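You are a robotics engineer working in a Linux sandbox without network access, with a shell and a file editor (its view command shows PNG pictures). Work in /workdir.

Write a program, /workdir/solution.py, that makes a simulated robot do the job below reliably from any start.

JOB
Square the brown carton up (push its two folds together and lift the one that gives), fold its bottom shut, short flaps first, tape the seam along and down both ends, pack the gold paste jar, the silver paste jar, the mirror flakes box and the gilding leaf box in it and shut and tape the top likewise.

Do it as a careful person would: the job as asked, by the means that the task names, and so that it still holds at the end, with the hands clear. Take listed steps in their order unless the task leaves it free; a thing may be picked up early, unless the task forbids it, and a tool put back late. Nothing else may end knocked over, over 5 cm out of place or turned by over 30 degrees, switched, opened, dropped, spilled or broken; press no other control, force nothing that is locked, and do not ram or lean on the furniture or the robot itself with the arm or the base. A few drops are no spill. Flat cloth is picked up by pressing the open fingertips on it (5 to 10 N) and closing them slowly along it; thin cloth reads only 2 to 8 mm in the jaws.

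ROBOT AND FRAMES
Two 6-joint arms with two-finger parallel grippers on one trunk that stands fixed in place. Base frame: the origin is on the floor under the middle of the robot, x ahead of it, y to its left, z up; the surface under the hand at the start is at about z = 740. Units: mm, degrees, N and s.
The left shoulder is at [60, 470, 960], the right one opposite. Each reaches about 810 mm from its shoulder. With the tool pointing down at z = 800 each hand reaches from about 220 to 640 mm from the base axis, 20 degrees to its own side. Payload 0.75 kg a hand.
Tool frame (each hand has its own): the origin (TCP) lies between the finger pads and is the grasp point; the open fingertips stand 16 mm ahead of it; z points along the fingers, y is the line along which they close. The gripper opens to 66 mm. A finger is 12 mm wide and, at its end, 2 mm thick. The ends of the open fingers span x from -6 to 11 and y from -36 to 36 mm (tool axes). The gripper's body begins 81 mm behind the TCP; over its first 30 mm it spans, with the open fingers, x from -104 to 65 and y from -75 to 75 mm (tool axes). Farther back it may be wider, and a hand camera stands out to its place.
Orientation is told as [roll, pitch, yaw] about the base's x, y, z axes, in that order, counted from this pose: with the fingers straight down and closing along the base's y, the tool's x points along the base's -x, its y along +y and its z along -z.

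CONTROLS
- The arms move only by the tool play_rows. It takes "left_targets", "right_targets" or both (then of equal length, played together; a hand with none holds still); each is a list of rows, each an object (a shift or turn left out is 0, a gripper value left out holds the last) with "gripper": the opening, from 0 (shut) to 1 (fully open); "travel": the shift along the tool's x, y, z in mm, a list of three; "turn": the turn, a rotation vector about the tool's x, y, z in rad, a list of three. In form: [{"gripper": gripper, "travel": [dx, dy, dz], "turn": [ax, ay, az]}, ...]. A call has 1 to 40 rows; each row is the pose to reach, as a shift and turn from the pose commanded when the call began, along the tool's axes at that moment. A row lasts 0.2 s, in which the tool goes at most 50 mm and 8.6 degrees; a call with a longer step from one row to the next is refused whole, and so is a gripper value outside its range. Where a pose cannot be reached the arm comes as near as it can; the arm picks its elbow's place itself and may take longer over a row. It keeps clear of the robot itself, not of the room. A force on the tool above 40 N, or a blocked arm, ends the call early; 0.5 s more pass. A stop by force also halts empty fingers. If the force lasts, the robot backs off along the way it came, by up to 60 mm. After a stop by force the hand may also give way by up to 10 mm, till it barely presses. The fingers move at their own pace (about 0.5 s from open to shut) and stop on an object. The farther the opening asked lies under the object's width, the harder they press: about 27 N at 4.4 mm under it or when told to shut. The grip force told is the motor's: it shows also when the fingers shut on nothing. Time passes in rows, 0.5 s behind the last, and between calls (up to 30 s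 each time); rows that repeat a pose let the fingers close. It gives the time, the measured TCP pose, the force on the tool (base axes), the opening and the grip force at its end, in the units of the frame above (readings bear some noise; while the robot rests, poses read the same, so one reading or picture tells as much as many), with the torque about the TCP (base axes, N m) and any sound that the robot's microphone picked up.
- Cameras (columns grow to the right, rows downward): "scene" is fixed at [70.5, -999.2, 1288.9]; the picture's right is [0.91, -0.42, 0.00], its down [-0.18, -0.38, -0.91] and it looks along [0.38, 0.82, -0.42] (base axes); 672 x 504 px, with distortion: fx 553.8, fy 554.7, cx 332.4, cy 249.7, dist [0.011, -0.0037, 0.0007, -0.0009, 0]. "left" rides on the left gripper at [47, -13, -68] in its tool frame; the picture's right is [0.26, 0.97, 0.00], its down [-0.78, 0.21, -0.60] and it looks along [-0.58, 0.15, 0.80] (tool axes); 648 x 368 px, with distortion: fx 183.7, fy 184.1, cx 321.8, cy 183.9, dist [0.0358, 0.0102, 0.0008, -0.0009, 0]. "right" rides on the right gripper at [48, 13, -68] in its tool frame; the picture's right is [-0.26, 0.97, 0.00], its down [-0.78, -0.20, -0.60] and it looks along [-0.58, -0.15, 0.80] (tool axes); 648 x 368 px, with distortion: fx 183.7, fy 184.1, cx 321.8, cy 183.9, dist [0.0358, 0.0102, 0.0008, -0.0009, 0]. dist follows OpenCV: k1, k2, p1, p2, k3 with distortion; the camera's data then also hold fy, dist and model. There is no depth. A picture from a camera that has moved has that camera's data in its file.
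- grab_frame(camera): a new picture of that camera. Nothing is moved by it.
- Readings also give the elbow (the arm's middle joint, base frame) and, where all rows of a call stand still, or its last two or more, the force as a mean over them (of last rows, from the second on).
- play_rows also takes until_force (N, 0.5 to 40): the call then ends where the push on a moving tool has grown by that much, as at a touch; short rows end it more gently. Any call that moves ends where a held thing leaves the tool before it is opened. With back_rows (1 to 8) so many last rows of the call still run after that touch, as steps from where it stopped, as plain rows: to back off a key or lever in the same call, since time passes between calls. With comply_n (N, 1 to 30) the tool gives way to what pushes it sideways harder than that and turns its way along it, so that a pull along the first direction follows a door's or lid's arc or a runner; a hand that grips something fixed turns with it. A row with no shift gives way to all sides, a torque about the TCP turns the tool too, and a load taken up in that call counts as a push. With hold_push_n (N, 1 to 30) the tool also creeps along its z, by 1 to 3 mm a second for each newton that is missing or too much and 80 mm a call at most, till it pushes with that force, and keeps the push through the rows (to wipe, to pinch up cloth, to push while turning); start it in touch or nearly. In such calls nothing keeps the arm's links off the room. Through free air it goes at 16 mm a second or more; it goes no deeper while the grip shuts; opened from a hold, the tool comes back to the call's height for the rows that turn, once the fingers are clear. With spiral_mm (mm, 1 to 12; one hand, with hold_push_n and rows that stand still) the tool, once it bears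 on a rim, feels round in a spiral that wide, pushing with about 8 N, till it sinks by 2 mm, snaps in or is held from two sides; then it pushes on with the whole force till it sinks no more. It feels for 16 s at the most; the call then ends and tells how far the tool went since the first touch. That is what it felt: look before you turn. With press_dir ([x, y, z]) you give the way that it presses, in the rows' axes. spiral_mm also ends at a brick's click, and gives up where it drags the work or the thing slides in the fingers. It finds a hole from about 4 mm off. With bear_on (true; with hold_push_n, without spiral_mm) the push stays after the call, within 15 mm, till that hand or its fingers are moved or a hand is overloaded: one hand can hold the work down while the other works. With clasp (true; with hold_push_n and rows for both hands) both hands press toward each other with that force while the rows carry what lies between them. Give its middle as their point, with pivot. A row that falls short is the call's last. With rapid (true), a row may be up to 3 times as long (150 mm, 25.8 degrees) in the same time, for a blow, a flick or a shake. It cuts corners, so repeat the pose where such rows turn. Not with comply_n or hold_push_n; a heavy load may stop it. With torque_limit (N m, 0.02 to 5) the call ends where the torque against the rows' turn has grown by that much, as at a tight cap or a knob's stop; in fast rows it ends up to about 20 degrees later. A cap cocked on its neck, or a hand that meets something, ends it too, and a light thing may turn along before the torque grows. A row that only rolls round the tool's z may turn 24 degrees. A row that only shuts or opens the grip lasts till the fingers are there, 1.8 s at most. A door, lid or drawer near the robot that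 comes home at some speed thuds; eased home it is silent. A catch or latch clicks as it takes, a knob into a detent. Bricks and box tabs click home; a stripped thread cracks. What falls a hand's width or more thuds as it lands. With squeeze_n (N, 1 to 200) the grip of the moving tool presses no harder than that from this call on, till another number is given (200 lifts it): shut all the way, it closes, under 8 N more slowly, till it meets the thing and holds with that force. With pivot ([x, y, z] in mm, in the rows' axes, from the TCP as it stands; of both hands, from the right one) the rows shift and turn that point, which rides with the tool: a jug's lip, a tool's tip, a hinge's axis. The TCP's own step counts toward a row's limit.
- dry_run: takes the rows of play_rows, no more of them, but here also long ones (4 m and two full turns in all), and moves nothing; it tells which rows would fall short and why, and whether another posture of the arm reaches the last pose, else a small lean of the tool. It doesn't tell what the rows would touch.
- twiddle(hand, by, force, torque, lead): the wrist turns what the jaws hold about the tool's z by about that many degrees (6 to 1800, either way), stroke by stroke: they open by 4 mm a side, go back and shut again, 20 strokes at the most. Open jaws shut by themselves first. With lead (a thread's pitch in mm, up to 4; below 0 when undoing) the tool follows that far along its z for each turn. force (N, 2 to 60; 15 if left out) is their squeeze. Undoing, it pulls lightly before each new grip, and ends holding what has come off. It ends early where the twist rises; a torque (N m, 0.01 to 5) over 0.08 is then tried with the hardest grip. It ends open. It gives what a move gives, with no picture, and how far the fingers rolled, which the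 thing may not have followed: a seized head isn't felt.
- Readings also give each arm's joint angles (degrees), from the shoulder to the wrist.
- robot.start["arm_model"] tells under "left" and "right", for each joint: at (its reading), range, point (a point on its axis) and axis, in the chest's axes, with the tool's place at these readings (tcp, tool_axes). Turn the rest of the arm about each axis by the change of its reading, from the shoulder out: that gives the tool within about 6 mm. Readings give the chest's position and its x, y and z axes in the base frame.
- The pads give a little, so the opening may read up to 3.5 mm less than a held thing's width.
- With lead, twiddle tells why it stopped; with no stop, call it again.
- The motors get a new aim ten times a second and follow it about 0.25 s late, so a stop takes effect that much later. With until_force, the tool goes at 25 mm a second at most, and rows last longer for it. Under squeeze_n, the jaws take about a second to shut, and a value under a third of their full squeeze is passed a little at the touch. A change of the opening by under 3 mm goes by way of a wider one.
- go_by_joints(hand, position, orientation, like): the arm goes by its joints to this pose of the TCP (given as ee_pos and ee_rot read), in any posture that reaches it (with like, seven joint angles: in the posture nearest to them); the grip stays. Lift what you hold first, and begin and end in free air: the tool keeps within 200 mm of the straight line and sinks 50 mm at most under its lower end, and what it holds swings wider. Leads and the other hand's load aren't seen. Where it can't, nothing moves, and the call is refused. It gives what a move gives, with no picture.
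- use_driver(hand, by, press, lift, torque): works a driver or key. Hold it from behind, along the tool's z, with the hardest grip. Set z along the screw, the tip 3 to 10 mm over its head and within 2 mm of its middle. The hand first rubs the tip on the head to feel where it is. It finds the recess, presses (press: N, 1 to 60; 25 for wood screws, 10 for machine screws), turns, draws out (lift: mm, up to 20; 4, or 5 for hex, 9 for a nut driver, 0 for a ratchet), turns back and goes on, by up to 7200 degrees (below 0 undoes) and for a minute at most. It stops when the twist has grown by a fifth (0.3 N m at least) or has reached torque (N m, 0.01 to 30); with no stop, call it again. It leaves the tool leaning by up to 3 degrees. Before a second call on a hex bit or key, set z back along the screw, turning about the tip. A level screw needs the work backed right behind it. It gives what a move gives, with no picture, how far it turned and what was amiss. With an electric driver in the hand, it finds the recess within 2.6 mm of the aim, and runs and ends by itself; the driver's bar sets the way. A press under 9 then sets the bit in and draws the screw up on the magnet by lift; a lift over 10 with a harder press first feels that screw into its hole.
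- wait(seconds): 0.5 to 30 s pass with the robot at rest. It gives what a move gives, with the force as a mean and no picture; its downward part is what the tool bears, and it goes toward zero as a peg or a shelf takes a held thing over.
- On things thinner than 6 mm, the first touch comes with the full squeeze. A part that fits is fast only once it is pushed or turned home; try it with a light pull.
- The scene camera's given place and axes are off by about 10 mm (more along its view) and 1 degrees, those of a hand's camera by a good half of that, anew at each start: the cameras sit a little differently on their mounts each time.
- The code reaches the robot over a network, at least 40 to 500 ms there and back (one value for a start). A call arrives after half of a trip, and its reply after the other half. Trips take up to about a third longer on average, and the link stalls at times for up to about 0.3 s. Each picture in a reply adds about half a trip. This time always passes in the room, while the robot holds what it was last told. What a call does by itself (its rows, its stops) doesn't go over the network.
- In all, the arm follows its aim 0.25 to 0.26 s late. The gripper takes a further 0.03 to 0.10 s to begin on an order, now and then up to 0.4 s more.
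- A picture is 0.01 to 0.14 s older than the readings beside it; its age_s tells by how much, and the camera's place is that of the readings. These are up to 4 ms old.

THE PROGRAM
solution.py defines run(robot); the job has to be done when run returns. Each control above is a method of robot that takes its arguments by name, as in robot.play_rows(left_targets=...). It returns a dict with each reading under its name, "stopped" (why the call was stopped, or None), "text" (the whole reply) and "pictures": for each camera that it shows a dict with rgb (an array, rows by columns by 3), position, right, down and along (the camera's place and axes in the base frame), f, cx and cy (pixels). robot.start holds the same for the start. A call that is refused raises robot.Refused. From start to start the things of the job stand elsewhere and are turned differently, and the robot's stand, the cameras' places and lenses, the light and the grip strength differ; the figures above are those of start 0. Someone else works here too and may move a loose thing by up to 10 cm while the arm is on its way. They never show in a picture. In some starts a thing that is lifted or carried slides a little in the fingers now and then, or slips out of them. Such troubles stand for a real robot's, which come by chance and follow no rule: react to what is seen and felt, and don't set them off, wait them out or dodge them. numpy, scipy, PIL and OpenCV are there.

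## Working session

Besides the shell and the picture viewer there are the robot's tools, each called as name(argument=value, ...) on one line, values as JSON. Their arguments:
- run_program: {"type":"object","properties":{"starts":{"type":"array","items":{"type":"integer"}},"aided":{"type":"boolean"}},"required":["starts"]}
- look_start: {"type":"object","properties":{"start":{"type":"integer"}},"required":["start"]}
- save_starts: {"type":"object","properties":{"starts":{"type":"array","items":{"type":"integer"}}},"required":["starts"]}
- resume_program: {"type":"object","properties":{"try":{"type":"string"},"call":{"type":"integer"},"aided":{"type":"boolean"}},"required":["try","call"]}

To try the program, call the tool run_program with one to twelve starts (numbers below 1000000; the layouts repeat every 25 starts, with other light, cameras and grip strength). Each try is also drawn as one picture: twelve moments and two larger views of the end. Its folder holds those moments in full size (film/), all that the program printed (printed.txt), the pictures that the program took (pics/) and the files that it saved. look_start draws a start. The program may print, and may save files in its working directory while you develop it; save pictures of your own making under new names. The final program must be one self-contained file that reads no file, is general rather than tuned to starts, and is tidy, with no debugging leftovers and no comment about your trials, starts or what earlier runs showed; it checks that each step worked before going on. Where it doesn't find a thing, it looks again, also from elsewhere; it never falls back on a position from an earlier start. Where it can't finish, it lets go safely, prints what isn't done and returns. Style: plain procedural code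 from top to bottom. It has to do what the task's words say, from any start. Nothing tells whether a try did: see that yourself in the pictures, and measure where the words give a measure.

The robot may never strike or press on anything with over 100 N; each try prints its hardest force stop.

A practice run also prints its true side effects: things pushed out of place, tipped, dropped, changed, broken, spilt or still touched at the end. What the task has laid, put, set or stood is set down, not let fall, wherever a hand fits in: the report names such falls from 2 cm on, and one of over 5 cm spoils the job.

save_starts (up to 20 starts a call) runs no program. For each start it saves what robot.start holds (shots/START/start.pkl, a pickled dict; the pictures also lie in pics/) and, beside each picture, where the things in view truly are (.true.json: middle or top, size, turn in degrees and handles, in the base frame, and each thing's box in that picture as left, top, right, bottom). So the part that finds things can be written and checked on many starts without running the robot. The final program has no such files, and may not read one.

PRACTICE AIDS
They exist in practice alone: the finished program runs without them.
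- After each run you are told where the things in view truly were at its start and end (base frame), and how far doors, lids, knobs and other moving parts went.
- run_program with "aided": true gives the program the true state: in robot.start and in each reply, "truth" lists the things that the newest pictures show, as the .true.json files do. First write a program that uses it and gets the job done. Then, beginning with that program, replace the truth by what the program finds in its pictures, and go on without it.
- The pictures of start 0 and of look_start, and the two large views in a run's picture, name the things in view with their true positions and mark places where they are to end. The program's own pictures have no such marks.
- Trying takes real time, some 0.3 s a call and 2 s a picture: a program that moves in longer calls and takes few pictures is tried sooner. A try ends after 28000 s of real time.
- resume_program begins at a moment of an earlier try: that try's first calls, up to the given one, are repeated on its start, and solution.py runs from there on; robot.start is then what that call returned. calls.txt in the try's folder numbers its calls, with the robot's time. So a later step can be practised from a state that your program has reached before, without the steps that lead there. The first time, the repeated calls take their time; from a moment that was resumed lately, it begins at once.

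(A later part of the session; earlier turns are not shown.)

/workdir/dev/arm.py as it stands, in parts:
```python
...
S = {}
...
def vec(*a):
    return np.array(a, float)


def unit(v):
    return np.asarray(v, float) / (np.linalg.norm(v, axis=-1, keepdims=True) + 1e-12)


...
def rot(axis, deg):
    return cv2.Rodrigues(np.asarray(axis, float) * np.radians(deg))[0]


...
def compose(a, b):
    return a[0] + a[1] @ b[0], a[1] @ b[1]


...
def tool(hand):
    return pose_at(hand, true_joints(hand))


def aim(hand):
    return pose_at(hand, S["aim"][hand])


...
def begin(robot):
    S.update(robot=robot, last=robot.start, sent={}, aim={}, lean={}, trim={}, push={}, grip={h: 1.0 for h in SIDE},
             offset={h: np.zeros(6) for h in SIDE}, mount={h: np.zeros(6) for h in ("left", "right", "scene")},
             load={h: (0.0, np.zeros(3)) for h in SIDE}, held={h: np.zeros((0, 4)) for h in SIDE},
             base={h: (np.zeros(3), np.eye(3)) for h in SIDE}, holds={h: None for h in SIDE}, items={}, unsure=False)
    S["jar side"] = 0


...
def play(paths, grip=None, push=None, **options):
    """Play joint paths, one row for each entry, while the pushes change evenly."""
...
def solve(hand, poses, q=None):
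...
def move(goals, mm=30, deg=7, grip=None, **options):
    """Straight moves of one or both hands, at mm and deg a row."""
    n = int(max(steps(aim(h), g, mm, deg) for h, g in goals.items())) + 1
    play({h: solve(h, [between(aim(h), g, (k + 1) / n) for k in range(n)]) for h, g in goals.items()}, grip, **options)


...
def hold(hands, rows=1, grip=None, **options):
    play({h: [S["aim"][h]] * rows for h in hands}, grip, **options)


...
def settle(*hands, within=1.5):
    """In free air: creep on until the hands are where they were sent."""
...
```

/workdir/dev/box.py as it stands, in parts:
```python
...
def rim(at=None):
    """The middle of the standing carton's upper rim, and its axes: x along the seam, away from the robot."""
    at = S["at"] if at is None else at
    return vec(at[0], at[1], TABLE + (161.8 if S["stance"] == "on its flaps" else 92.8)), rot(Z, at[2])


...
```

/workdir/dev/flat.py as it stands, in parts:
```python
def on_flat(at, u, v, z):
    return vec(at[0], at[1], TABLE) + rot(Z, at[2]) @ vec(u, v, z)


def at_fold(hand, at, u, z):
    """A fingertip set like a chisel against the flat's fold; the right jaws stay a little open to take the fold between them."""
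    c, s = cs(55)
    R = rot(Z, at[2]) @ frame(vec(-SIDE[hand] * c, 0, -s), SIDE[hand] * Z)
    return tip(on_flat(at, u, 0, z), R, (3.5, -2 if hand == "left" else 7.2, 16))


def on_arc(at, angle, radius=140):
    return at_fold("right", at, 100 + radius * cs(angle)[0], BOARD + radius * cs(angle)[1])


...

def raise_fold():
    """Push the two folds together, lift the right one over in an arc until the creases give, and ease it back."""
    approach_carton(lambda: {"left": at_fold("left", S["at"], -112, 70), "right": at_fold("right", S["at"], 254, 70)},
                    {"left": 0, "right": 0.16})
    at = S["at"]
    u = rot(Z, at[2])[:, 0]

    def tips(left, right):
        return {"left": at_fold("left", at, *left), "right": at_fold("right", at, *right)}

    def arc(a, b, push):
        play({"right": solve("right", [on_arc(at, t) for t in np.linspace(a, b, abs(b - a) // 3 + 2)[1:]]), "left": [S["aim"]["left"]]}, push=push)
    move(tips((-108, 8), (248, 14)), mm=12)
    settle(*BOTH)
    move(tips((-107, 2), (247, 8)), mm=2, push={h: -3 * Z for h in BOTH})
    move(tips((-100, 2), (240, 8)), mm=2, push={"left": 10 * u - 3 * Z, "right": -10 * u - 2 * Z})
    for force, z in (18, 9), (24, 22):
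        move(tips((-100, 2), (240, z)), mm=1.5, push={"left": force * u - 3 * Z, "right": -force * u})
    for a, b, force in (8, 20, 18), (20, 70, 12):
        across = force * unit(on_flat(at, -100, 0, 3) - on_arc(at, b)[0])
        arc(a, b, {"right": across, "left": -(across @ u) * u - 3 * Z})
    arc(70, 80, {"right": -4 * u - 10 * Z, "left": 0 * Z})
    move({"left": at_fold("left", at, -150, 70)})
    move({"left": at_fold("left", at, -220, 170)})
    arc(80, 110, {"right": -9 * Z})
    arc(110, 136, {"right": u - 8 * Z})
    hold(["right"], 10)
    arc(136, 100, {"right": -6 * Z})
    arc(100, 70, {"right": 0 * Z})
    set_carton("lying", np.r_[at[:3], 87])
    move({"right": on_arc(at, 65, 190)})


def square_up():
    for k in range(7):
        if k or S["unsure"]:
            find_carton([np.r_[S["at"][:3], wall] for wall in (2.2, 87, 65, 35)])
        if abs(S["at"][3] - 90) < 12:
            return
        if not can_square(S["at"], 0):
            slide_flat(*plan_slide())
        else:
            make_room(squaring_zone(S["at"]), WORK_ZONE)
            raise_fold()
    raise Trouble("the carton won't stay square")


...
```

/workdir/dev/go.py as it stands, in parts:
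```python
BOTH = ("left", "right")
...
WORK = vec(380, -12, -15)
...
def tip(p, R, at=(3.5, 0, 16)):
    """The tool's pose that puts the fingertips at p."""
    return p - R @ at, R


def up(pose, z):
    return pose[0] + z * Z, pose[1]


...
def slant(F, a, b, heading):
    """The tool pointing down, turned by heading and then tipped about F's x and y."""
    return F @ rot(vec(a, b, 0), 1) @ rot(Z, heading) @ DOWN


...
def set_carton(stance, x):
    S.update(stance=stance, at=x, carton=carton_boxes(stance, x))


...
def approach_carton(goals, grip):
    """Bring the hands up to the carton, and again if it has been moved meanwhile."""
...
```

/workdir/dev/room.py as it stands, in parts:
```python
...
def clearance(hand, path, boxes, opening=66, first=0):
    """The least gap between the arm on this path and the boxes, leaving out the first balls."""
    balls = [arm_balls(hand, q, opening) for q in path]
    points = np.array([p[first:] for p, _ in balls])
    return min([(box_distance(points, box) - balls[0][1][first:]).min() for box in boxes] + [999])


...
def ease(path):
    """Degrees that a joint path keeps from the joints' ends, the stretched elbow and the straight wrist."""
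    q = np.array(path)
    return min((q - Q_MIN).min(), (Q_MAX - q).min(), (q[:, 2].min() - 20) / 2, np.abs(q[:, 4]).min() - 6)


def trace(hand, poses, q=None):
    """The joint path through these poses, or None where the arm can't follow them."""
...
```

```bash
cd /workdir; sed -n '/^#116 /,/^#148 /p' runs/044_start50/trace.txt | cut -c1-200 | sed 's/ T:.*//'; sed -n 1232,1236p solution.py
```

```text
#116 223s shut_flaps:1344 L[265 83 976]e[1 0 1]F[0 -2 3]w0 R[525 -55 976]e[1 0 2]F[-11 -8 -3]w0 C[379 -11 -14 92 116 0] B:0,0,0,0
>>   #119 fit shut_flaps:1344 w1 [374 -10 -12 91 -1 -1 1 -1] sh0.73 err[-5.1  1.1  2.3 -1.6] B:0,0,0,0
#120 226s shut_flaps:1345 L[264 38 951]e[1 2 -1]F[-1 8 0]w0 R[536 -13 950]e[0 -1 1]F[-12 -10 -3]w0 C[379 -11 -14 92 116 0] B:0,0,0,0
#121 229s shut_flaps:1346 L[313 18 928]e[-3 -4 6]F[-6 8 6]w0 R[459 6 932]e[7 -4 8]F[13 9 5]w0 C[385 -15 -14 93 116 0] B:75,68,-0,0
#122 232s shut_flaps:1347 L[316 21 898]e[-2 -1 3]F[-1 8 2]w0 R[467 5 889]e[5 -2 3]F[-9 -7 3]w0 C[385 -14 -14 93 116 0] B:138,128,-0,-0
#123 235s shut_flaps:1348 L[316 21 898]e[-2 -1 2]F[-1 6 3]w0 R[467 5 889]e[5 -2 2]F[-7 -4 4]w0 C[385 -14 -14 93 116 0] B:139,128,-0,-0
#124 238s shut_flaps:1349 L[309 25 934]e[0 0 -1]F[3 -10 -1]w0 R[460 8 938]e[0 0 -1]F[-8 -9 -2]w0 C[385 -13 -15 93 116 0] B:88,75,-0,-0
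#125 240s shut_flaps:1350 L[308 24 999]e[-1 0 -1]F[0 0 -4]w0 R[460 8 1006]e[0 0 2]F[-9 -10 -4]w0 C[385 -13 -15 93 116 0] B:81,75,-0,-0
#126 244s shut_flaps:1352>find_carton:943 L[294 143 1089]e[1 -1 0]F[4 -7 3]w66 R[289 -162 1089]e[-2 0 0]F[4 5 2]w66 C[385 -13 -15 93 116 0] B:81,75,-0,-0
>>   #129 fit shut_flaps:1352>find_carton:946 w1 [386 -13 -16 93 75 73 -1 -2] sh0.80 err[ 0.7  0.  -0.3  0.3] B:81,75,-0,-0
#130 249s shut_flaps:1356 L[394 18 1009]e[-1 1 0]F[-10 13 -6]w66 R[384 -137 1011]e[-1 0 1]F[-1 0 2]w0 C[385 -13 -15 93 116 0] B:81,75,-0,-0
#131 251s shut_flaps:1357 L[394 18 952]e[0 1 -1]F[10 -15 2]w66 R[386 -134 963]e[1 0 1]F[2 0 4]w0 C[385 -13 -15 93 116 0] B:81,75,-0,-0
#132 252s shut_flaps:1358 L[394 17 954]e[0 0 1]F[-9 14 -3]w66 C[385 -13 -15 93 116 0] B:81,75,-0,-0
#133 255s shut_flaps:1359 L[394 16 902]e[0 -1 3]F[2 -2 4]w66 C[385 -13 -15 93 116 0] B:103,103,-0,-0
#134 258s shut_flaps:1360 R[401 -60 939]e[2 -2 -1]F[2 -2 4]w0 C[387 29 -6 93 116 0] B:108,92,-0,3
#135 260s shut_flaps:1361 L[393 17 942]e[-1 1 -1]F[0 0 -4]w66 C[386 30 -6 92 116 0] B:81,76,-0,1
#136 261s shut_flaps:1362 L[393 17 1009]e[-1 0 0]F[-8 13 -5]w66 C[386 30 -6 92 116 0] B:81,76,-0,1
#137 262s shut_flaps:1363 R[392 -54 932]e[0 0 -3]F[2 -1 2]w0 C[388 35 -4 93 116 0] B:80,76,-0,1
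#138 269s shut_flaps:1365 L[398 112 1007]e[1 -2 0]F[8 -6 0]w0 C[388 35 -4 93 116 0] B:80,76,-0,1
#139 270s shut_flaps:1366 L[399 102 987]e[2 -8 28]F[1 0 22]w0 C[389 34 -4 92 116 0] B:81,75,5,1
#140 274s shut_flaps:1367 L[374 27 946]e[1 -2 11]F[-4 6 12]w0 C[389 34 -4 92 117 0] B:81,75,6,1
#141 276s shut_flaps:1368 L[376 21 944]e[4 -3 24]F[4 -2 25]w0 R[392 -51 915]e[-2 -2 -6]F[1 0 6]w0 C[390 37 -3 91 117 0] B:81,75,14,1
#142 282s shut_flaps:1369 L[375 20 943]e[3 -4 23]F[2 0 28]w0 R[390 -52 909]e[-3 -3 -11]F[-1 0 2]w0 C[390 37 -3 91 117 1] B:81,75,15,1
#143 284s shut_flaps:1371 L[380 50 965]e[-1 -2 -1]F[5 -7 -1]w0 R[401 -79 965]e[0 1 -1]F[6 6 -2]w0 C[391 35 -3 91 116 0] B:81,75,1,1
#144 285s shut_flaps:1372 L[380 50 1013]e[0 -1 -3]F[-1 0 -5]w0 R[401 -80 1015]e[1 0 -1]F[0 1 -4]w0 C[391 35 -3 91 116 0] B:81,75,1,1
#145 288s shut_flaps:1374>find_carton:943 L[298 138 1087]e[0 -2 1]F[5 -6 3]w66 R[294 -164 1086]e[0 0 0]F[5 6 1]w66 C[391 35 -3 91 116 0] B:81,75,1,1
>>   #148 fit shut_flaps:1374>find_carton:946 w1 [392 -5 -18 89 88 88 29 47] sh0.20 err[  1.1 -40.1 -14.6  -1.6] B:81,75,1,1
>>   #148 fit shut_flaps:1374>find_carton:946 w3 [391 37 -4 91 88 86 40 40] sh0.75 err[ 0.5  1.4 -0.5 -0.4] B:81,75,1,1
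>> TROUBLE Trouble("the flaps didn't fold down") [('shut_flaps', 1376)]
>> END C[391 35 -3 91 116 0] B:81,75,1,1
    settle(*BOTH)
    move(tips((-107, 2), (247, 8)), mm=2, push={h: -3 * Z for h in BOTH})
    move(tips((-100, 2), (240, 8)), mm=2, push={"left": 10 * u - 3 * Z, "right": -10 * u - 2 * Z})
    for force, z in (18, 9), (24, 22):
        move(tips((-100, 2), (240, z)), mm=1.5, push={"left": force * u - 3 * Z, "right": -force * u})
```

```bash
cd /workdir; cat > dev/tr.sh <<'E'
#!/bin/bash
# tr.sh run_glob from to [sed-removal letter B/T/BT]
f=$(ls -d /workdir/runs/$1/)trace.txt
awk -v a=$2 -v b=$3 '{ if (match($0,/#[0-9]+/)) n=substr($0,RSTART+1,RLENGTH-1)+0; if (n>=a && n<=b) print }' $f | sed -E "s/ [${4:-X}]:[^ ]*//g; s/>find_carton:[0-9]+/>fc/" | cut -c1-${W:-210}
E
chmod +x dev/tr.sh; dev/tr.sh 044_start55 52 100 BT; dev/tr.sh 044_start51 118 124 BT
```

```text
#52 90s raise_fold:1221 L[342 1 825]e[1 0 3]F[-4 6 2]w0 R[372 -389 819]e[-1 2 0]F[6 0 -5]w11 C[348 -122 -85 2 7 0]  
>>   #55 fit raise_fold:1221 w1 [348 -122 -85 3] sh0.85 err[-0.1  0.1 -0.   0.6] 
#56 92s raise_fold:1231 L[342 -3 761]e[0 0 1]F[-3 5 4]w0 R[373 -384 763]e[1 0 0]F[-4 0 4]w11 C[348 -122 -85 2 6 0]  
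#57 94s raise_fold:1233 L[341 -3 752]e[0 1 -2]F[-4 6 4]w0 R[374 -384 760]e[2 -1 3]F[-9 -4 15]w10 C[348 -122 -85 2 6 0]  
#58 95s raise_fold:1234 L[340 -12 754]e[-2 -1 0]F[-7 16 6]w0 R[375 -380 759]e[3 -3 3]F[6 -17 12]w10 C[348 -126 -85 2 6 0]  
#59 96s raise_fold:1236 L[340 -13 754]e[-2 -1 0]F[-5 24 8]w0 R[375 -379 760]e[3 -3 2]F[7 -20 -2]w9 C[348 -126 -85 2 6 0]  
#60 98s raise_fold:1236 L[341 -13 754]e[-2 -1 0]F[-6 27 10]w0 R[373 -378 771]e[1 -2 0]F[6 -22 -4]w8 C[348 -126 -85 6 12 0]  
#61 100s raise_fold:1239 L[341 -13 754]e[-1 -1 0]F[-6 21 8]w0 R[374 -372 801]e[3 -4 0]F[6 -19 -1]w9 C[348 -126 -85 19 27 0]  
#62 104s raise_fold:1239 L[342 -13 753]e[0 -1 -1]F[1 7 1]w0 R[366 -281 890]e[1 3 6]F[2 -5 5]w11 C[349 -129 -85 75 71 0]  
#63 105s raise_fold:1240 L[342 -13 753]e[0 -1 -1]F[-2 2 1]w0 R[364 -261 894]e[1 0 4]F[-1 -3 4]w11 C[349 -129 -85 84 73 0]  
#64 106s raise_fold:1241 L[338 37 822]e[0 -2 1]F[4 -7 -5]w0 C[349 -129 -85 83 73 0]  
#65 108s raise_fold:1242 L[333 107 922]e[0 -1 0]F[5 -5 -2]w0 C[349 -128 -85 83 73 0]  
#66 111s raise_fold:1243 L[333 108 921]e[0 -1 -1]F[4 -5 -2]w0 R[357 -189 885]e[0 0 1]F[-4 -2 6]w12 C[348 -128 -85 113 68 0]  
#67 113s raise_fold:1244 L[333 108 922]e[0 0 0]F[3 -4 -2]w0 R[356 -138 855]e[3 -2 5]F[-4 -9 13]w11 C[350 -122 -85 135 53 0]  
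#68 116s raise_fold:1245 R[356 -137 855]e[4 -1 6]F[-4 -8 14]w11 C[350 -121 -85 135 53 0]  
#69 119s raise_fold:1246 L[332 109 922]e[0 1 0]F[3 -4 -2]w0 R[358 -210 890]e[0 2 0]F[5 4 1]w12 C[350 -133 -85 106 71 0]  
#70 122s raise_fold:1247 L[333 109 922]e[0 1 0]F[3 -2 -2]w0 R[366 -283 890]e[2 1 6]F[0 -1 9]w12 C[350 -133 -85 76 72 0]  
#71 123s raise_fold:1249 R[368 -316 924]e[1 1 0]F[0 0 -5]w11 C[350 -133 -85 74 71 0]  
#72 126s find_carton:943 L[283 39 1051]e[0 1 1]F[1 0 -5]w66 R[246 -269 1051]e[1 0 0]F[4 5 3]w66 C[350 -133 -85 74 71 0]  
>>   #75 fit find_carton:946 w1 [351 -133 -85 74] sh0.79 err[ 0.9 -0.2  0.1 -0.1] 
#76 130s raise_fold:1221 L[342 -10 822]e[-1 0 0]F[0 0 2]w0 R[380 -399 822]e[1 1 3]F[-5 0 2]w10 C[350 -133 -85 74 71 0]  
>>   #79 fit raise_fold:1221 w1 [350 -132 -85 75] sh0.90 err[ 0.6  0.7 -0.5  0.7] 
#80 132s raise_fold:1231 L[344 -13 761]e[1 1 1]F[-4 6 4]w0 R[378 -395 763]e[0 0 0]F[-4 0 3]w10 C[350 -133 -85 74 71 0]  
#81 133s raise_fold:1232 L[344 -15 760]e[1 -1 1]F[-4 6 4]w0 C[350 -133 -85 74 71 0]  
#82 135s raise_fold:1233 L[343 -16 752]e[0 -1 -2]F[-5 7 3]w0 R[379 -394 759]e[0 -1 2]F[-8 -4 13]w10 C[350 -133 -85 74 71 0]  
#83 136s raise_fold:1234 L[339 -28 756]e[-5 -5 2]F[-5 7 3]w0 R[378 -381 760]e[0 6 3]F[2 0 1]w10 C[349 -145 -84 74 71 0]  
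#84 137s raise_fold:1236 L[337 -33 759]e[-7 -11 5]F[-5 7 4]w0 R[375 -375 761]e[-3 11 3]F[4 0 -4]w10 C[348 -150 -83 74 71 0]  
#85 139s raise_fold:1236 L[333 -37 760]e[-11 -15 6]F[-2 5 2]w0 R[372 -370 772]e[-6 16 1]F[5 -1 -6]w10 C[348 -153 -83 74 71 0]  
#86 141s raise_fold:1239 L[333 -38 760]e[-11 -16 6]F[0 -2 2]w0 R[372 -366 800]e[-6 12 -1]F[4 -1 -6]w10 C[348 -154 -83 74 71 0]  
#87 145s raise_fold:1239 L[337 -34 759]e[-7 -12 5]F[0 -2 3]w0 R[366 -289 882]e[-3 6 -2]F[0 -1 -4]w10 C[348 -152 -83 82 73 0]  
#88 146s raise_fold:1240 L[346 -27 757]e[2 -5 3]F[-1 3 3]w0 R[366 -273 885]e[-1 -2 -5]F[-1 -5 -4]w10 C[350 -147 -84 86 74 1]  
#89 148s raise_fold:1241 L[339 25 822]e[-1 -2 0]F[4 -6 -5]w0 C[350 -145 -83 87 74 0]  
#90 149s raise_fold:1242 L[333 95 921]e[0 -2 -1]F[6 -6 -2]w0 C[350 -145 -83 87 74 0]  
#91 152s raise_fold:1243 L[332 97 921]e[-1 -1 -1]F[5 -6 -3]w0 R[361 -201 880]e[1 -2 -4]F[-3 -2 3]w10 C[345 -83 -84 90 74 0]  
#92 155s raise_fold:1244 L[332 97 921]e[-1 0 -1]F[3 -5 -3]w0 R[355 -150 846]e[-1 -3 -3]F[-5 -4 2]w10 C[341 -42 -84 97 73 0]  
#93 157s raise_fold:1245 R[356 -148 846]e[0 -2 -4]F[-2 -3 2]w10 C[341 -40 -84 96 73 0]  
#94 160s raise_fold:1246 L[332 98 922]e[-1 0 0]F[3 -4 -3]w0 R[362 -223 885]e[0 0 -5]F[6 4 -3]w10 C[341 -40 -84 87 74 0]  
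#95 163s raise_fold:1247 L[332 98 922]e[-1 0 0]F[2 -4 -2]w0 R[370 -295 884]e[1 0 0]F[0 1 2]w10 C[341 -40 -84 87 74 0]  
#96 164s raise_fold:1249 R[374 -327 925]e[2 0 0]F[0 0 -5]w10 C[341 -40 -84 87 74 0]  
#97 167s find_carton:943 L[286 27 1050]e[0 -1 0]F[2 -1 -5]w66 R[246 -278 1051]e[1 0 0]F[4 3 4]w66 C[341 -40 -84 87 74 0]  
>>   #100 fit find_carton:946 w1 [351 -133 -84 91] sh0.23 err[ 10.5 -92.8   0.4   3.9] 
>>   #100 fit find_carton:946 w3 [341 -40 -84 87] sh0.78 err[ 0.6  0.   0.3 -0.1] 
>> == #100 167s stand it bottom up C[341 -40 -84 87 74 0] 
#118 178s raise_fold:1221 L[434 16 822]e[1 0 0]F[11 -8 -3]w0 R[360 -369 819]e[0 0 0]F[0 -1 3]w11 C[406 -105 -101 2 6 0]  
>>   #121 fit raise_fold:1221 w1 [407 -105 -101 2] sh0.89 err[ 0.5 -0.7  0.   0.1] 
#122 181s raise_fold:1231 L[433 13 760]e[0 0 0]F[-8 7 3]w0 R[362 -364 763]e[1 0 0]F[-4 -1 3]w11 C[406 -105 -101 2 6 0]  
#123 182s raise_fold:1233 L[433 12 752]e[1 1 -2]F[-8 8 4]w0 R[362 -362 758]e[0 0 1]F[-8 -1 9]w10 C[406 -105 -101 2 6 0]  
>> #124 STOPPED raise_fold:1234 stopped in row 4 (right hand): the force on the tool passed its limit at 40 N (the readings are from after the stop); the commanded pose is now the measured one
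#124 184s raise_fold:1234 L[424 0 753]e[-7 -4 -1]F[1 -1 0]w0 R[363 -362 758]e[0 -7 1]F[-2 -2 5]w10 C[405 -110 -101 2 6 0]  
```

```bash
cd /workdir/dev; grep -ln "arc" e*.py; cat e30.py | head -60; ls /workdir/runs
```

```text
e10.py
e29.py
e30.py
e31.py
e32.py
e9.py
B=BOTH=('left','right')
FINGERS=np.array([(x*(5.5+22.5*t)-3.5*t,y*(2+26*t),-61*t) for t in np.linspace(0,1,31) for x in(-1,1) for y in(-1,1)])
def slant(F,a,b,heading): return F@rot(vec(a,b,0),1)@rot(Z,heading)@DOWN
def on_flap(hinge,out,R,angle,r,gap=0):
    c,s=cs(angle); along,normal=Z*c-out*s,out*c+Z*s; pts=FINGERS@R.T
    return tip(hinge+r*along+(BOARD+gap-(pts@normal)[pts@along+r<=FLAP].min())*normal,R)
def sweep(f,hands,a0,a1,step=7,**k):
    play({h:solve(h,[f(h,x) for x in np.linspace(a0,a1,int(abs(a1-a0)/step)+2)[1:]]) for h in hands},**k); rep(f'{f.__name__}{a1}',*hands[:1])
def wait(t): S['last']=S['robot'].wait(seconds=t)
def splay(o,F):
    def spl(h,ang):
        out=-F[:,1]*SIDE[h]; c,s=cs(ang)
        return tip(o+70*out+48*(Z*c+out*s),slant(F,15*SIDE[h],0,0),(3.5,33*SIDE[h],16))
    swing({h:up(spl(h,-25),60) for h in B},{h:1 for h in B}); move({h:spl(h,-25) for h in B},mm=15)
    sweep(spl,B,-25,100); wait(2); sweep(spl,B,100,40,12); move({h:up(aim(h),110) for h in B}); rep('splayed'); crep()
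def pack(o,F,n,u,w,lp,lg,push,h='left'):
    t=truth()[n] if lg else dict(centre=[1,1,1],size=[80,46,34],yaw=0); c=vec(*t['centre']); hgt=t['size'][2]; wd=t['size'][1]; az=np.degrees(np.arctan2(*(c-shoulder(h))[1::-1]))
    if 'box' in n: az+=wrap(t['yaw']-az,180)
    R=slant(rot(Z,az),18*('mirror' in n),-lg,0); G=tip(vec(*c[:2],740+hgt-16),R)
    if lg: swing({h:(G[0]+vec(-50,20,160),G[1])},{h:1}); move({h:up(G,35)}); settle(h); move({h:G},mm=10); jaws(h,0); move({h:(G[0]+vec(-50,20,160),G[1])}); rep('lifted',h)
    at=lambda u,z:{h:tip(vec(*o[:2],z)+F@vec(u,w*SIDE[h]*(z<900),0),slant(F,(lp if z<900 else 18)*SIDE[h],0,90*SIDE[h]))}
    z=747+hgt-16
    swing(at(0,z+165)); settle(h); move(at(0,z+25),mm=20); settle(h); move(at(u,z+22),mm=8); move(at(u,z),mm=5); rep('set',h); jaws(h,(wd+12)/66); it=lambda:P('    ',n,(vec(*truth()[n]['centre'])-o)@F,truth()[n]['tilt'],truth()[n]['yaw']) if n in truth() else 0
    it()
    if push:
        sg=np.sign(u); move(at(u,z+28),mm=12); move(at(-18*sg,z+28),mm=15,grip={h:0}); move(at(-18*sg,z),mm=12); move(at(18*sg,z),mm=6); it(); move(at(3*sg,z))
        for op in(.6,.8,1): jaws(h,op)
        rep('pushed',h); it(); jaws(h,.5)
    move(at(0 if push else u,z+30)); move(at(0,z+165)); crep()

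def shut(o,F,splayed,deep):
    a,b=F[:,0],F[:,1]
    def long(h,ang,r=50,gap=0,u=0): return on_flap(o-b*SIDE[h]*70+u*a,-b*SIDE[h],slant(F,45*SIDE[h],-10,90*SIDE[h]),ang,r,gap)
    RS={'left':slant(F,2,-38,70),'right':slant(F,24,-8,70)}
    def short(h,ang,r=42,gap=0): return on_flap(o+a*SIDE[h]*100-3.9*Z+b*(13 if h=='left' else 40),a*SIDE[h],RS[h],ang,r,gap)
    if splayed:
        swing({h:up(long(h,-60,45,20),90) for h in B},{h:0 for h in B}); move({h:long(h,-60,45,8) for h in B}); rep('near')
        sweep(long,B,-60,-30); sweep(long,B,-30,15); sweep(long,B,15,-30,12); crep(); move({h:up(aim(h),70) for h in B})
    swing({h:up(short(h,-8,45,8),50) for h in B},{h:0 for h in B}); move({h:short(h,-8,42,4) for h in B},mm=15)
    sweep(short,B,-8,60); sweep(short,B,60,deep); wait(20); rep('held',*B); sweep(short,B,deep,55,12); move({h:up(aim(h),65) for h in B}); crep()
    h='right'; swing({h:up(long(h,-25,62,10,35),50)}); move({h:long(h,-25,62,6,35)})
    hd=lambda z:{'left':tip(o+b*25+(z-3.9)*Z,slant(F,-8,0,90))}
    swing(hd(45),{'left':1}); settle('left'); move(hd(-6),mm=4); rep('holder','left'); crep()
    def one(h,ang): return long(h,ang,np.interp(ang,[-15,55],[62,48]),0,35)
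    sweep(one,[h],-25,15); sweep(one,[h],15,55); crep()
    move(hd(30),mm=12); move(hd(95)); rep('left away'); move({h:long(h,70,48,0,20)},mm=8)
    h='left'; swing({h:up(long(h,-25,62,10,-20),50)},{h:0}); move({h:long(h,-25,62,6,-20)})
    def two(h,ang): return long(h,ang,np.interp(ang,[-15,55],[62,48]),0,20*SIDE[h])
    sweep(two,[h],-25,15); sweep(two,[h],15,70); sweep(two,B,70,90); hold(B,3,push={h:-5*Z for h in B}); wait(6); rep('pressed',*B); hold(B,2,push={h:0*Z for h in B}); sweep(two,B,90,30,12); crep()
def experiment():
    restore('038_start7',268); o,F=vec(381.5,-23.5,832.8),rot(Z,-12)
    pack(o,F,'mirror flakes box',19,15,14,0,1); pack(o,F,'gilding leaf box',0,15,14,14,0); shot('left')
    move({'left':(aim('left')[0]+vec(0,120,30),aim('left')[1])})
    shut(o,F,1,118); shot('scene')
003_start1
004_start10
004_start19
004_start7
005_start19
005_start7
006_start7
007_start19
007_start7
008_start7
009_start7
010_start7
011_start7
012_start7
013_start7
014_start7
015_start7
016_start7
017_start7
018_start7
019_start7
020_start7
021_start7
022_start7
023_start7
024_start7
025_start7
026_start7
027_start7
028_start7
029_start7
030_start7
031_start7
032_start7
033_start7
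034_start7
035_start7
036_start7
037_start7
038_start7
039_start7
040_start7
041_start7
042_start7
043_start28
043_start30
043_start33
043_start36
043_start39
043_start40
043_start42
043_start43
043_start44
043_start46
043_start47
043_start48
044_start50
044_start51
044_start53
044_start55
```

```bash
cd /workdir/dev; cat e9.py e10.py; for r in 012 013 014 015; do echo == $r; ls /workdir/runs/${r}_start7; done | head -40; grep -h "wall" /workdir/runs/01[2-5]_start7/{out,printed}.txt 2>/dev/null | cut -c1-260 | tail -32
```

```text
def experiment():
    restore('012_start7',33)
    W,u,v=flatframe(); B=('left','right')
    c,s=cs(55); RL=frame(u*c-Z*s,-Z); RR=frame(-u*c-Z*s,Z)
    w=7
    tipL=lambda a,z:(W(a,0,z)-RL@vec(2.5,-2,16),RL); tipR=lambda a,z:(W(a,0,z)-RR@vec(2.5,w/2+2,16),RR)
    arc=lambda a:tipR(100+140*cs(a)[0],3.4+140*cs(a)[1])
    def go(a0,a1,push): 
        play({'right':solve('right',[arc(a) for a in np.linspace(a0,a1,int(abs(a1-a0)/3)+2)[1:]]),'left':[S['aim']['left']]},push=push); rep(f'a{a1}',*B)
    a0=5
    for a,f in((15,20),(30,18),(50,15),(70,13)):
        d=unit(W(-100,0,3)-W(100+140*cs(a)[0],0,3+140*cs(a)[1]))
        go(a0,a,{'right':f*d,'left':-3*Z-f*(d@u)*u}); a0=a
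    shot('scene')
    go(70,80,{'right':-4*u-10*Z,'left':0*Z})
    move({'left':tipL(-170,90)})
    for a in (90,105,120):
        go(a-10,a,{'right':-10*Z-u*(3+10*cs(a)[0]/cs(a)[1])})
    shot('scene'); shot('right')
    go(120,100,{'right':-2*Z})
    go(100,88,{'right':0*Z})
    move({'right':tipR(150,190)},mm=10); rep('off','right'); hold(B,30); rep('later'); shot('scene'); shot('right'); shot('left')
def experiment():
    restore('013_start7',43)
    B=('left','right')
    p,R=aim('left'); move({'left':(p+vec(-30,100,100),R)})
    for top in (140,155,170):
        W,u,v=flatframe(); a0=truth()['left wall']['now']
        c,s=cs(55); RR=frame(-u*c-Z*s,Z); RL=frame(u*c-Z*s,-Z)
        tipR=lambda a,z:(W(a,0,z)-RR@vec(2.5,7,16),RR); tipL=lambda a,z:(W(a,0,z)-RL@vec(2.5,-2,16),RL)
        arc=lambda a,r=0:tipR(102+(141+r)*cs(a)[0],3.4+(141+r)*cs(a)[1])
        def go(a0,a1,f): 
            play({'right':solve('right',[arc(a) for a in np.linspace(a0,a1,int(abs(a1-a0)/4)+2)[1:]])},push={'right':f}); rep(f'a{a1}','right')
        if a0<110:
            move({'left':tipL(-140,80)}); move({'left':tipL(-104,3)})
            move({'right':arc(a0-6,15)}); move({'right':arc(a0)},mm=5,push={'right':-4*Z-5*u}); go(a0,90,-4*u-10*Z)
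            move({'left':tipL(-170,90)}); move({'left':(p+vec(-30,100,100),R)}); go(90,120,-8*Z+u); a0=120
        go(a0,top,-5*Z+u); hold(['right'],5); rep('held','right'); go(top,110,-5*Z); go(110,88,-2*Z)
        move({'right':arc(75,40)},mm=6,push={'right':0*Z}); rep('REST','right')
    shot('scene')
== 012
calls.txt
film
film.png
log.pkl
out.txt
pics
printed.txt
reads.pkl
s027_left_.png
s028_right_.png
s034_left_.png
s035_right_.png
s036_scene_.png
solution.py
states.pkl
== 013
calls.txt
film
film.png
log.pkl
out.txt
pics
printed.txt
reads.pkl
s038_scene_.png
s044_scene_.png
s045_right_.png
s050_scene_.png
s051_right_.png
s052_left_.png
solution.py
states.pkl
== 014
calls.txt
film
film.png
log.pkl
out.txt
printed.txt
#42 64s a105: L [360. 154. 843.] e[ 1.2 -0.2  0.6] F[ 4. -4. -5.] w0.0 R [464. -81. 887.] e[-0.1  0.4 -1.1] F[-9. -6.  6.] w11.2 ton[432, -15, 742] y-66 t0 wall 107.9 B:l0,r-0,b0 T:l0,r-0,f0,b0  
#43 65s a120: L [360. 154. 843.] e[ 0.8 -0.1  0.7] F[ 3. -3. -5.] w0.0 R [451. -52. 873.] e[ 0.9 -1.1 -1.5] F[-10.  -6.   5.] w11.2 ton[432, -15, 742] y-66 t0 wall 122.3 B:l0,r-0,b0 T:l0,r-0,f0,b0  
#46 68s a100: L [359. 154. 843.] e[0.6 0.1 0.8] F[ 2. -4. -4.] w0.0 R [469. -93. 889.] e[ 0.7 -0.7 -2.1] F[10.  7.  0.] w10.4 ton[436, -24, 742] y-66 t0 wall 106.4 B:l0,r-0,b0 T:l0,r-0,f0,b0  
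#47 69s a88: L [359. 154. 843.] e[0.5 0.2 1. ] F[ 3. -3. -2.] w0.0 R [ 481. -119.  894.] e[ 0.3 -0.2  0.8] F[12.  6. -1.] w10.1 ton[436, -24, 742] y-66 t0 wall 94.5 B:l0,r-0,b0 T:l0,r-0,f0,b0  
#48 71s off: R [ 499. -160.  940.] e[ 0.2  0.6 -0.4] F[-2.  0. -4.] w10.1 ton[434, -21, 742] y-66 t0 wall 64.3 B:l0,r-0,b0 T:l0,r-0,f0,b0  
#49 78s later: ton[434, -21, 742] y-66 t0 wall 64.3 B:l0,r-0,b0 T:l0,r-0,f0,b0  
#54 87s a110: R [452. -61. 887.] e[-1.3 -2.3 -6.1] F[-10.  -8.   0.] w0.0 ton[426, -6, 742] y-66 t0 wall 57.8 B:l0,r-0,b0 T:l0,r-0,f0,b0  
#55 89s a138: R [433. -11. 852.] e[ 2.1 -3.2 -3.7] F[-10. -10.   1.] w0.0 ton[397, 64, 742] y-66 t0 wall 39.0 B:r-0,f0,b0 T:l0,r-0,f0,b0  
#56 90s held: R [433. -10. 852.] e[ 2.1 -2.3 -4. ] F[-8. -8.  1.] w0.0 ton[397, 64, 742] y-66 t0 wall 38.9 B:r-0,f0,b0 T:l0,r-0,f0,b0  
#57 93s a110: R [456. -63. 882.] e[  1.9  -4.1 -11. ] F[11. 10. -1.] w0.0 ton[397, 64, 742] y-66 t0 wall 40.8 B:r-0,f0,b0 T:l0,r-0,f0,b0  
#58 94s a90: R [ 473. -103.  895.] e[-0.3 -0.5 -7.1] F[12.  8. -1.] w0.0 ton[397, 64, 742] y-66 t0 wall 40.8 B:l0,r-0,b0 T:l0,r-0,f0,b0  
#59 96s REST: R [ 474. -103.  931.] e[ 0.8 -0.2 -0.4] F[-1. -1. -5.] w0.0 ton[397, 64, 742] y-66 t0 wall 40.8 B:l0,r-0,b0 T:l0,r-0,f0,b0  
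#63 104s a110: R [415.  25. 886.] e[-1.3 -1.5 -7.6] F[-11. -13.  -1.] w0.0 ton[392, 75, 742] y-68 t0 wall 40.8 B:l0,r-0,b0 T:l0,r-0,f0,b0  
#45 68s a140: R [445. -25. 854.] e[ 7.5 -2.8 10.8] F[ -8. -11.  13.] w10.4 ton[434, -11, 742] y-66 t0 wall 135.0 B:r-0,f0,b0 T:l0,r-0,f0,b0  
#46 70s held: R [445. -25. 854.] e[ 7.5 -2.4 10.8] F[ -7. -11.  13.] w10.4 ton[434, -10, 742] y-66 t0 wall 135.0 B:r-0,f0,b0 T:l0,r-0,f0,b0  
#47 72s a110: R [461. -75. 882.] e[-1.6  1.4 -3.1] F[10.  8.  1.] w10.8 ton[437, -22, 742] y-66 t0 wall 114.8 B:r-0,f0,b0 T:l0,r-0,f0,b0  
#48 74s a88: R [ 484. -124.  894.] e[0.  1.3 0.6] F[9. 5. 0.] w10.4 ton[437, -22, 742] y-66 t0 wall 91.9 B:r-0,f0,b0 T:l0,r-0,f0,b0  
#49 76s REST: R [ 501. -163.  926.] e[-0.   0.8 -1.4] F[ 0.  0. -5.] w10.1 ton[438, -22, 742] y-66 t0 wall 86.4 B:r-0,f0,b0 T:l0,r-0,f0,b0  
#54 83s a90: R [ 491. -136.  893.] e[ 3.3 -7.8 -0.2] F[ -4. -14.  14.] w10.4 ton[438, -22, 742] y-66 t0 wall 86.4 B:l0,r-0,b0 T:l0,r-0,f0,b0  
#57 88s a120: R [457. -62. 874.] e[-2.1  1.5 -0.3] F[-9. -5.  4.] w11.2 ton[438, -22, 742] y-66 t0 wall 121.3 B:r-0,f0,b0 T:l0,r-0,f0,b0  
#58 91s a155: R [453. -10. 854.] e[16.7  0.7 42.3] F[ -6. -14.  28.] w10.4 ton[442, 5, 742] y-65 t0 wall 135.1 B:r-0,f0,b0 T:l0,r-0,f0,b0  
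#59 92s held: R [453. -10. 854.] e[16.9  1.1 42.3] F[ -6. -13.  28.] w10.4 ton[442, 5, 742] y-65 t0 wall 135.1 B:r-0,f0,b0 T:l0,r-0,f0,b0  
#60 96s a110: R [467. -82. 882.] e[-1.4  2.2 -3. ] F[ 9.  9. -0.] w10.8 ton[444, -28, 742] y-66 t0 wall 114.7 B:l0,r-0,f0,b0 T:r-0,f0,b0  
#61 97s a88: R [ 490. -131.  894.] e[0.3 0.9 0.8] F[12.  7. -0.] w10.4 ton[444, -28, 742] y-66 t0 wall 91.4 B:r-0,f0,b0 T:l0,r-0,f0,b0  
#62 100s REST: R [ 508. -170.  927.] e[ 0.6  0.1 -0.8] F[-1. -0. -5.] w10.1 ton[444, -28, 742] y-66 t0 wall 89.5 B:r-0,f0,b0 T:l0,r-0,f0,b0  
#67 107s a90: R [ 496. -136.  897.] e[ 1.8 -2.5  3.4] F[ 7. -7. 17.] w10.8 ton[444, -28, 742] y-66 t0 wall 86.0 B:l0,r-0,b0 T:l0,r-0,f0,b0  
#70 112s a120: R [464. -68. 875.] e[-1.4  1.   0.2] F[-8. -4.  4.] w10.8 ton[447, -37, 742] y-66 t0 wall 123.4 B:r-0,f0,b0 T:l0,r-0,f0,b0  
#72 116s a170: R [461.  -8. 857.] e[-0.  0. -0.] F[-1. -0. -1.] w10.4 ton[454, 7, 742] y-64 t0 wall 135.0 B:r-0,f0,b0 T:l-0,r-0,f0,b0  
#73 118s held: R [461.  -8. 857.] e[0.1 0.  0.2] F[-2. -1. -1.] w10.4 ton[454, 7, 742] y-64 t0 wall 134.9 B:r-0,f0,b0 T:l-0,r-0,f0,b0  
#74 122s a110: R [472. -88. 884.] e[-2.1  1.3 -1. ] F[4. 5. 1.] w10.8 ton[446, -31, 742] y-63 t0 wall 112.7 B:l-0,r-0,f1,b0 T:r-0,f0,b0  
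#75 124s a88: R [ 496. -138.  894.] e[ 0.3 -0.   1. ] F[ 9.  5. -0.] w10.4 ton[446, -31, 742] y-63 t0 wall 89.4 B:l-0,r-0,f1,b0 T:r-0,f0,b0  
#76 126s REST: R [ 513. -176.  927.] e[ 0.4  0.2 -0.7] F[-2. -0. -4.] w10.1 ton[446, -31, 742] y-63 t0 wall 88.8 B:r-0,f1,b0 T:l-0,r-0,f0,b0  
```

```bash
cd /workdir/dev; python3 - <<'E'
import re
s=open('flat.py').read()
a=s.index('def raise_fold():'); b=s.index('def square_up():')
s=s[:a]+'''def raise_fold():
    """Push the two folds together, lift the right one over in an arc until the creases give, and ease it back."""
    def tips(left, right):
        return {"left": at_fold("left", at, *left), "right": at_fold("right", at, *right)}

    def arc(a, b, push):
        play({"right": solve("right", [on_arc(at, t) for t in np.linspace(a, b, abs(b - a) // 3 + 2)[1:]]), "left": [S["aim"]["left"]]}, push=push)
    wall = int(S["at"][3])
    approach_carton(lambda: {"left": at_fold("left", S["at"], -112, 70), "right": up(on_arc(S["at"], wall - 4, 155), 65)}, {"left": 0, "right": 0.16})
    at = S["at"][:3]
    u = rot(Z, at[2])[:, 0]
    move({"left": at_fold("left", at, -108, 8), "right": at_fold("right", at, 247, 14) if wall < 15 else on_arc(at, wall - 8, 156)}, mm=12)
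    settle(*BOTH)
    move({"left": at_fold("left", at, -107, 0)}, mm=2, push={"left": -3 * Z})
    low = 2 + tool("left")[0][2] - aim("left")[0][2]
    if wall < 15:
        move(tips((-107, low), (246, 8.5)), mm=2, push={"left": 0 * Z, "right": -2 * Z})
        move(tips((-96, low), (246, 8.5)), mm=3, push={"left": 2 * u})
        at = at + 5 * u
        for force, z in (10, 8.5), (18, 9), (24, 22):
            move(tips((-100, low), (240, z)), mm=1.5, push={"left": force * u - 3 * Z, "right": -force * u - 2 * (z < 9) * Z})
    else:
        move({"left": at_fold("left", at, -102, low), "right": on_arc(at, wall - 2)}, mm=4, push={"left": 0 * Z, "right": -4 * (u + Z)})
    for a, b, force in (8, 20, 18), (20, 70, 12):
        across = force * unit(on_flat(at, -100, 0, 3) - on_arc(at, b)[0])
        if wall < b:
            arc(max(a, wall), b, {"right": across, "left": -(across @ u) * u - 3 * Z})
    arc(max(70, wall), 80, {"right": -4 * u - 10 * Z, "left": 0 * Z})
    move({"left": at_fold("left", at, -150, 70)})
    move({"left": at_fold("left", at, -220, 170)})
    arc(80, 110, {"right": -9 * Z})
    arc(110, 136, {"right": u - 8 * Z})
    hold(["right"], 10)
    arc(136, 105, {"right": -5 * Z})
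    arc(105, 86, {"right": -2 * Z})
    set_carton("lying", np.r_[at + 5 * u, 87])
    move({"right": on_arc(at, 75, 185)}, mm=7, push={"right": 0 * Z})


'''+s[b:]
open('flat.py','w').write(s)
E
cat > p6.py <<'E'
exec(open('/workdir/dev/arm.py').read()); 
for f in 'cam room see go items flat box'.split(): exec(open(f'/workdir/dev/{f}.py').read())
class R: start={}
begin(R); set_carton('on its flaps',np.r_[WORK,90,130,130,0,0])
boxes=[S['carton'][k] for k in (6,7,9,10)]
for depth in 34,38,42:
  res=[]
  for lean in range(14,40,3):
    for lat in range(20,56,4):
        g=[];e=[]
        for end in -1,1:
            path=trace('right',[compose(rim(),tip(vec(end*88,lat,-3.9-depth+z),slant(np.eye(3),lean,0,90))) for z in (0,30,60,90,130)])
            if not path: g.append(-99); e.append(-99); continue
            g.append(clearance('right',path,boxes,50)); e.append(ease(path))
        res.append((round(min(g),1),round(min(e),1),lean,lat))
  print(depth,sorted(res)[::-1][:6])
E
python3 p6.py
```

```text
34 [(np.float64(16.7), np.float64(2.1), 26, 48), (np.float64(15.1), np.float64(6.4), 29, 52), (np.float64(13.3), np.float64(7.9), 29, 48), (np.float64(12.8), np.float64(-1.6), 26, 52), (np.float64(12.7), np.float64(4.4), 26, 44), (np.float64(12.5), np.float64(10.6), 32, 52)]
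38 [(np.float64(15.1), np.float64(7.1), 29, 52), (np.float64(14.1), np.float64(3.3), 26, 48), (np.float64(13.3), np.float64(8.6), 29, 48), (np.float64(12.8), np.float64(0.5), 26, 52), (np.float64(12.7), np.float64(5.3), 26, 44), (np.float64(12.2), np.float64(0.1), 23, 40)]
42 [(np.float64(11.2), np.float64(9.2), 29, 48), (np.float64(11.2), np.float64(7.8), 29, 52), (np.float64(10.7), np.float64(2.0), 26, 52), (np.float64(10.1), np.float64(4.3), 26, 48), (np.float64(9.9), np.float64(6.1), 26, 44), (np.float64(9.3), np.float64(10.4), 29, 44)]
```

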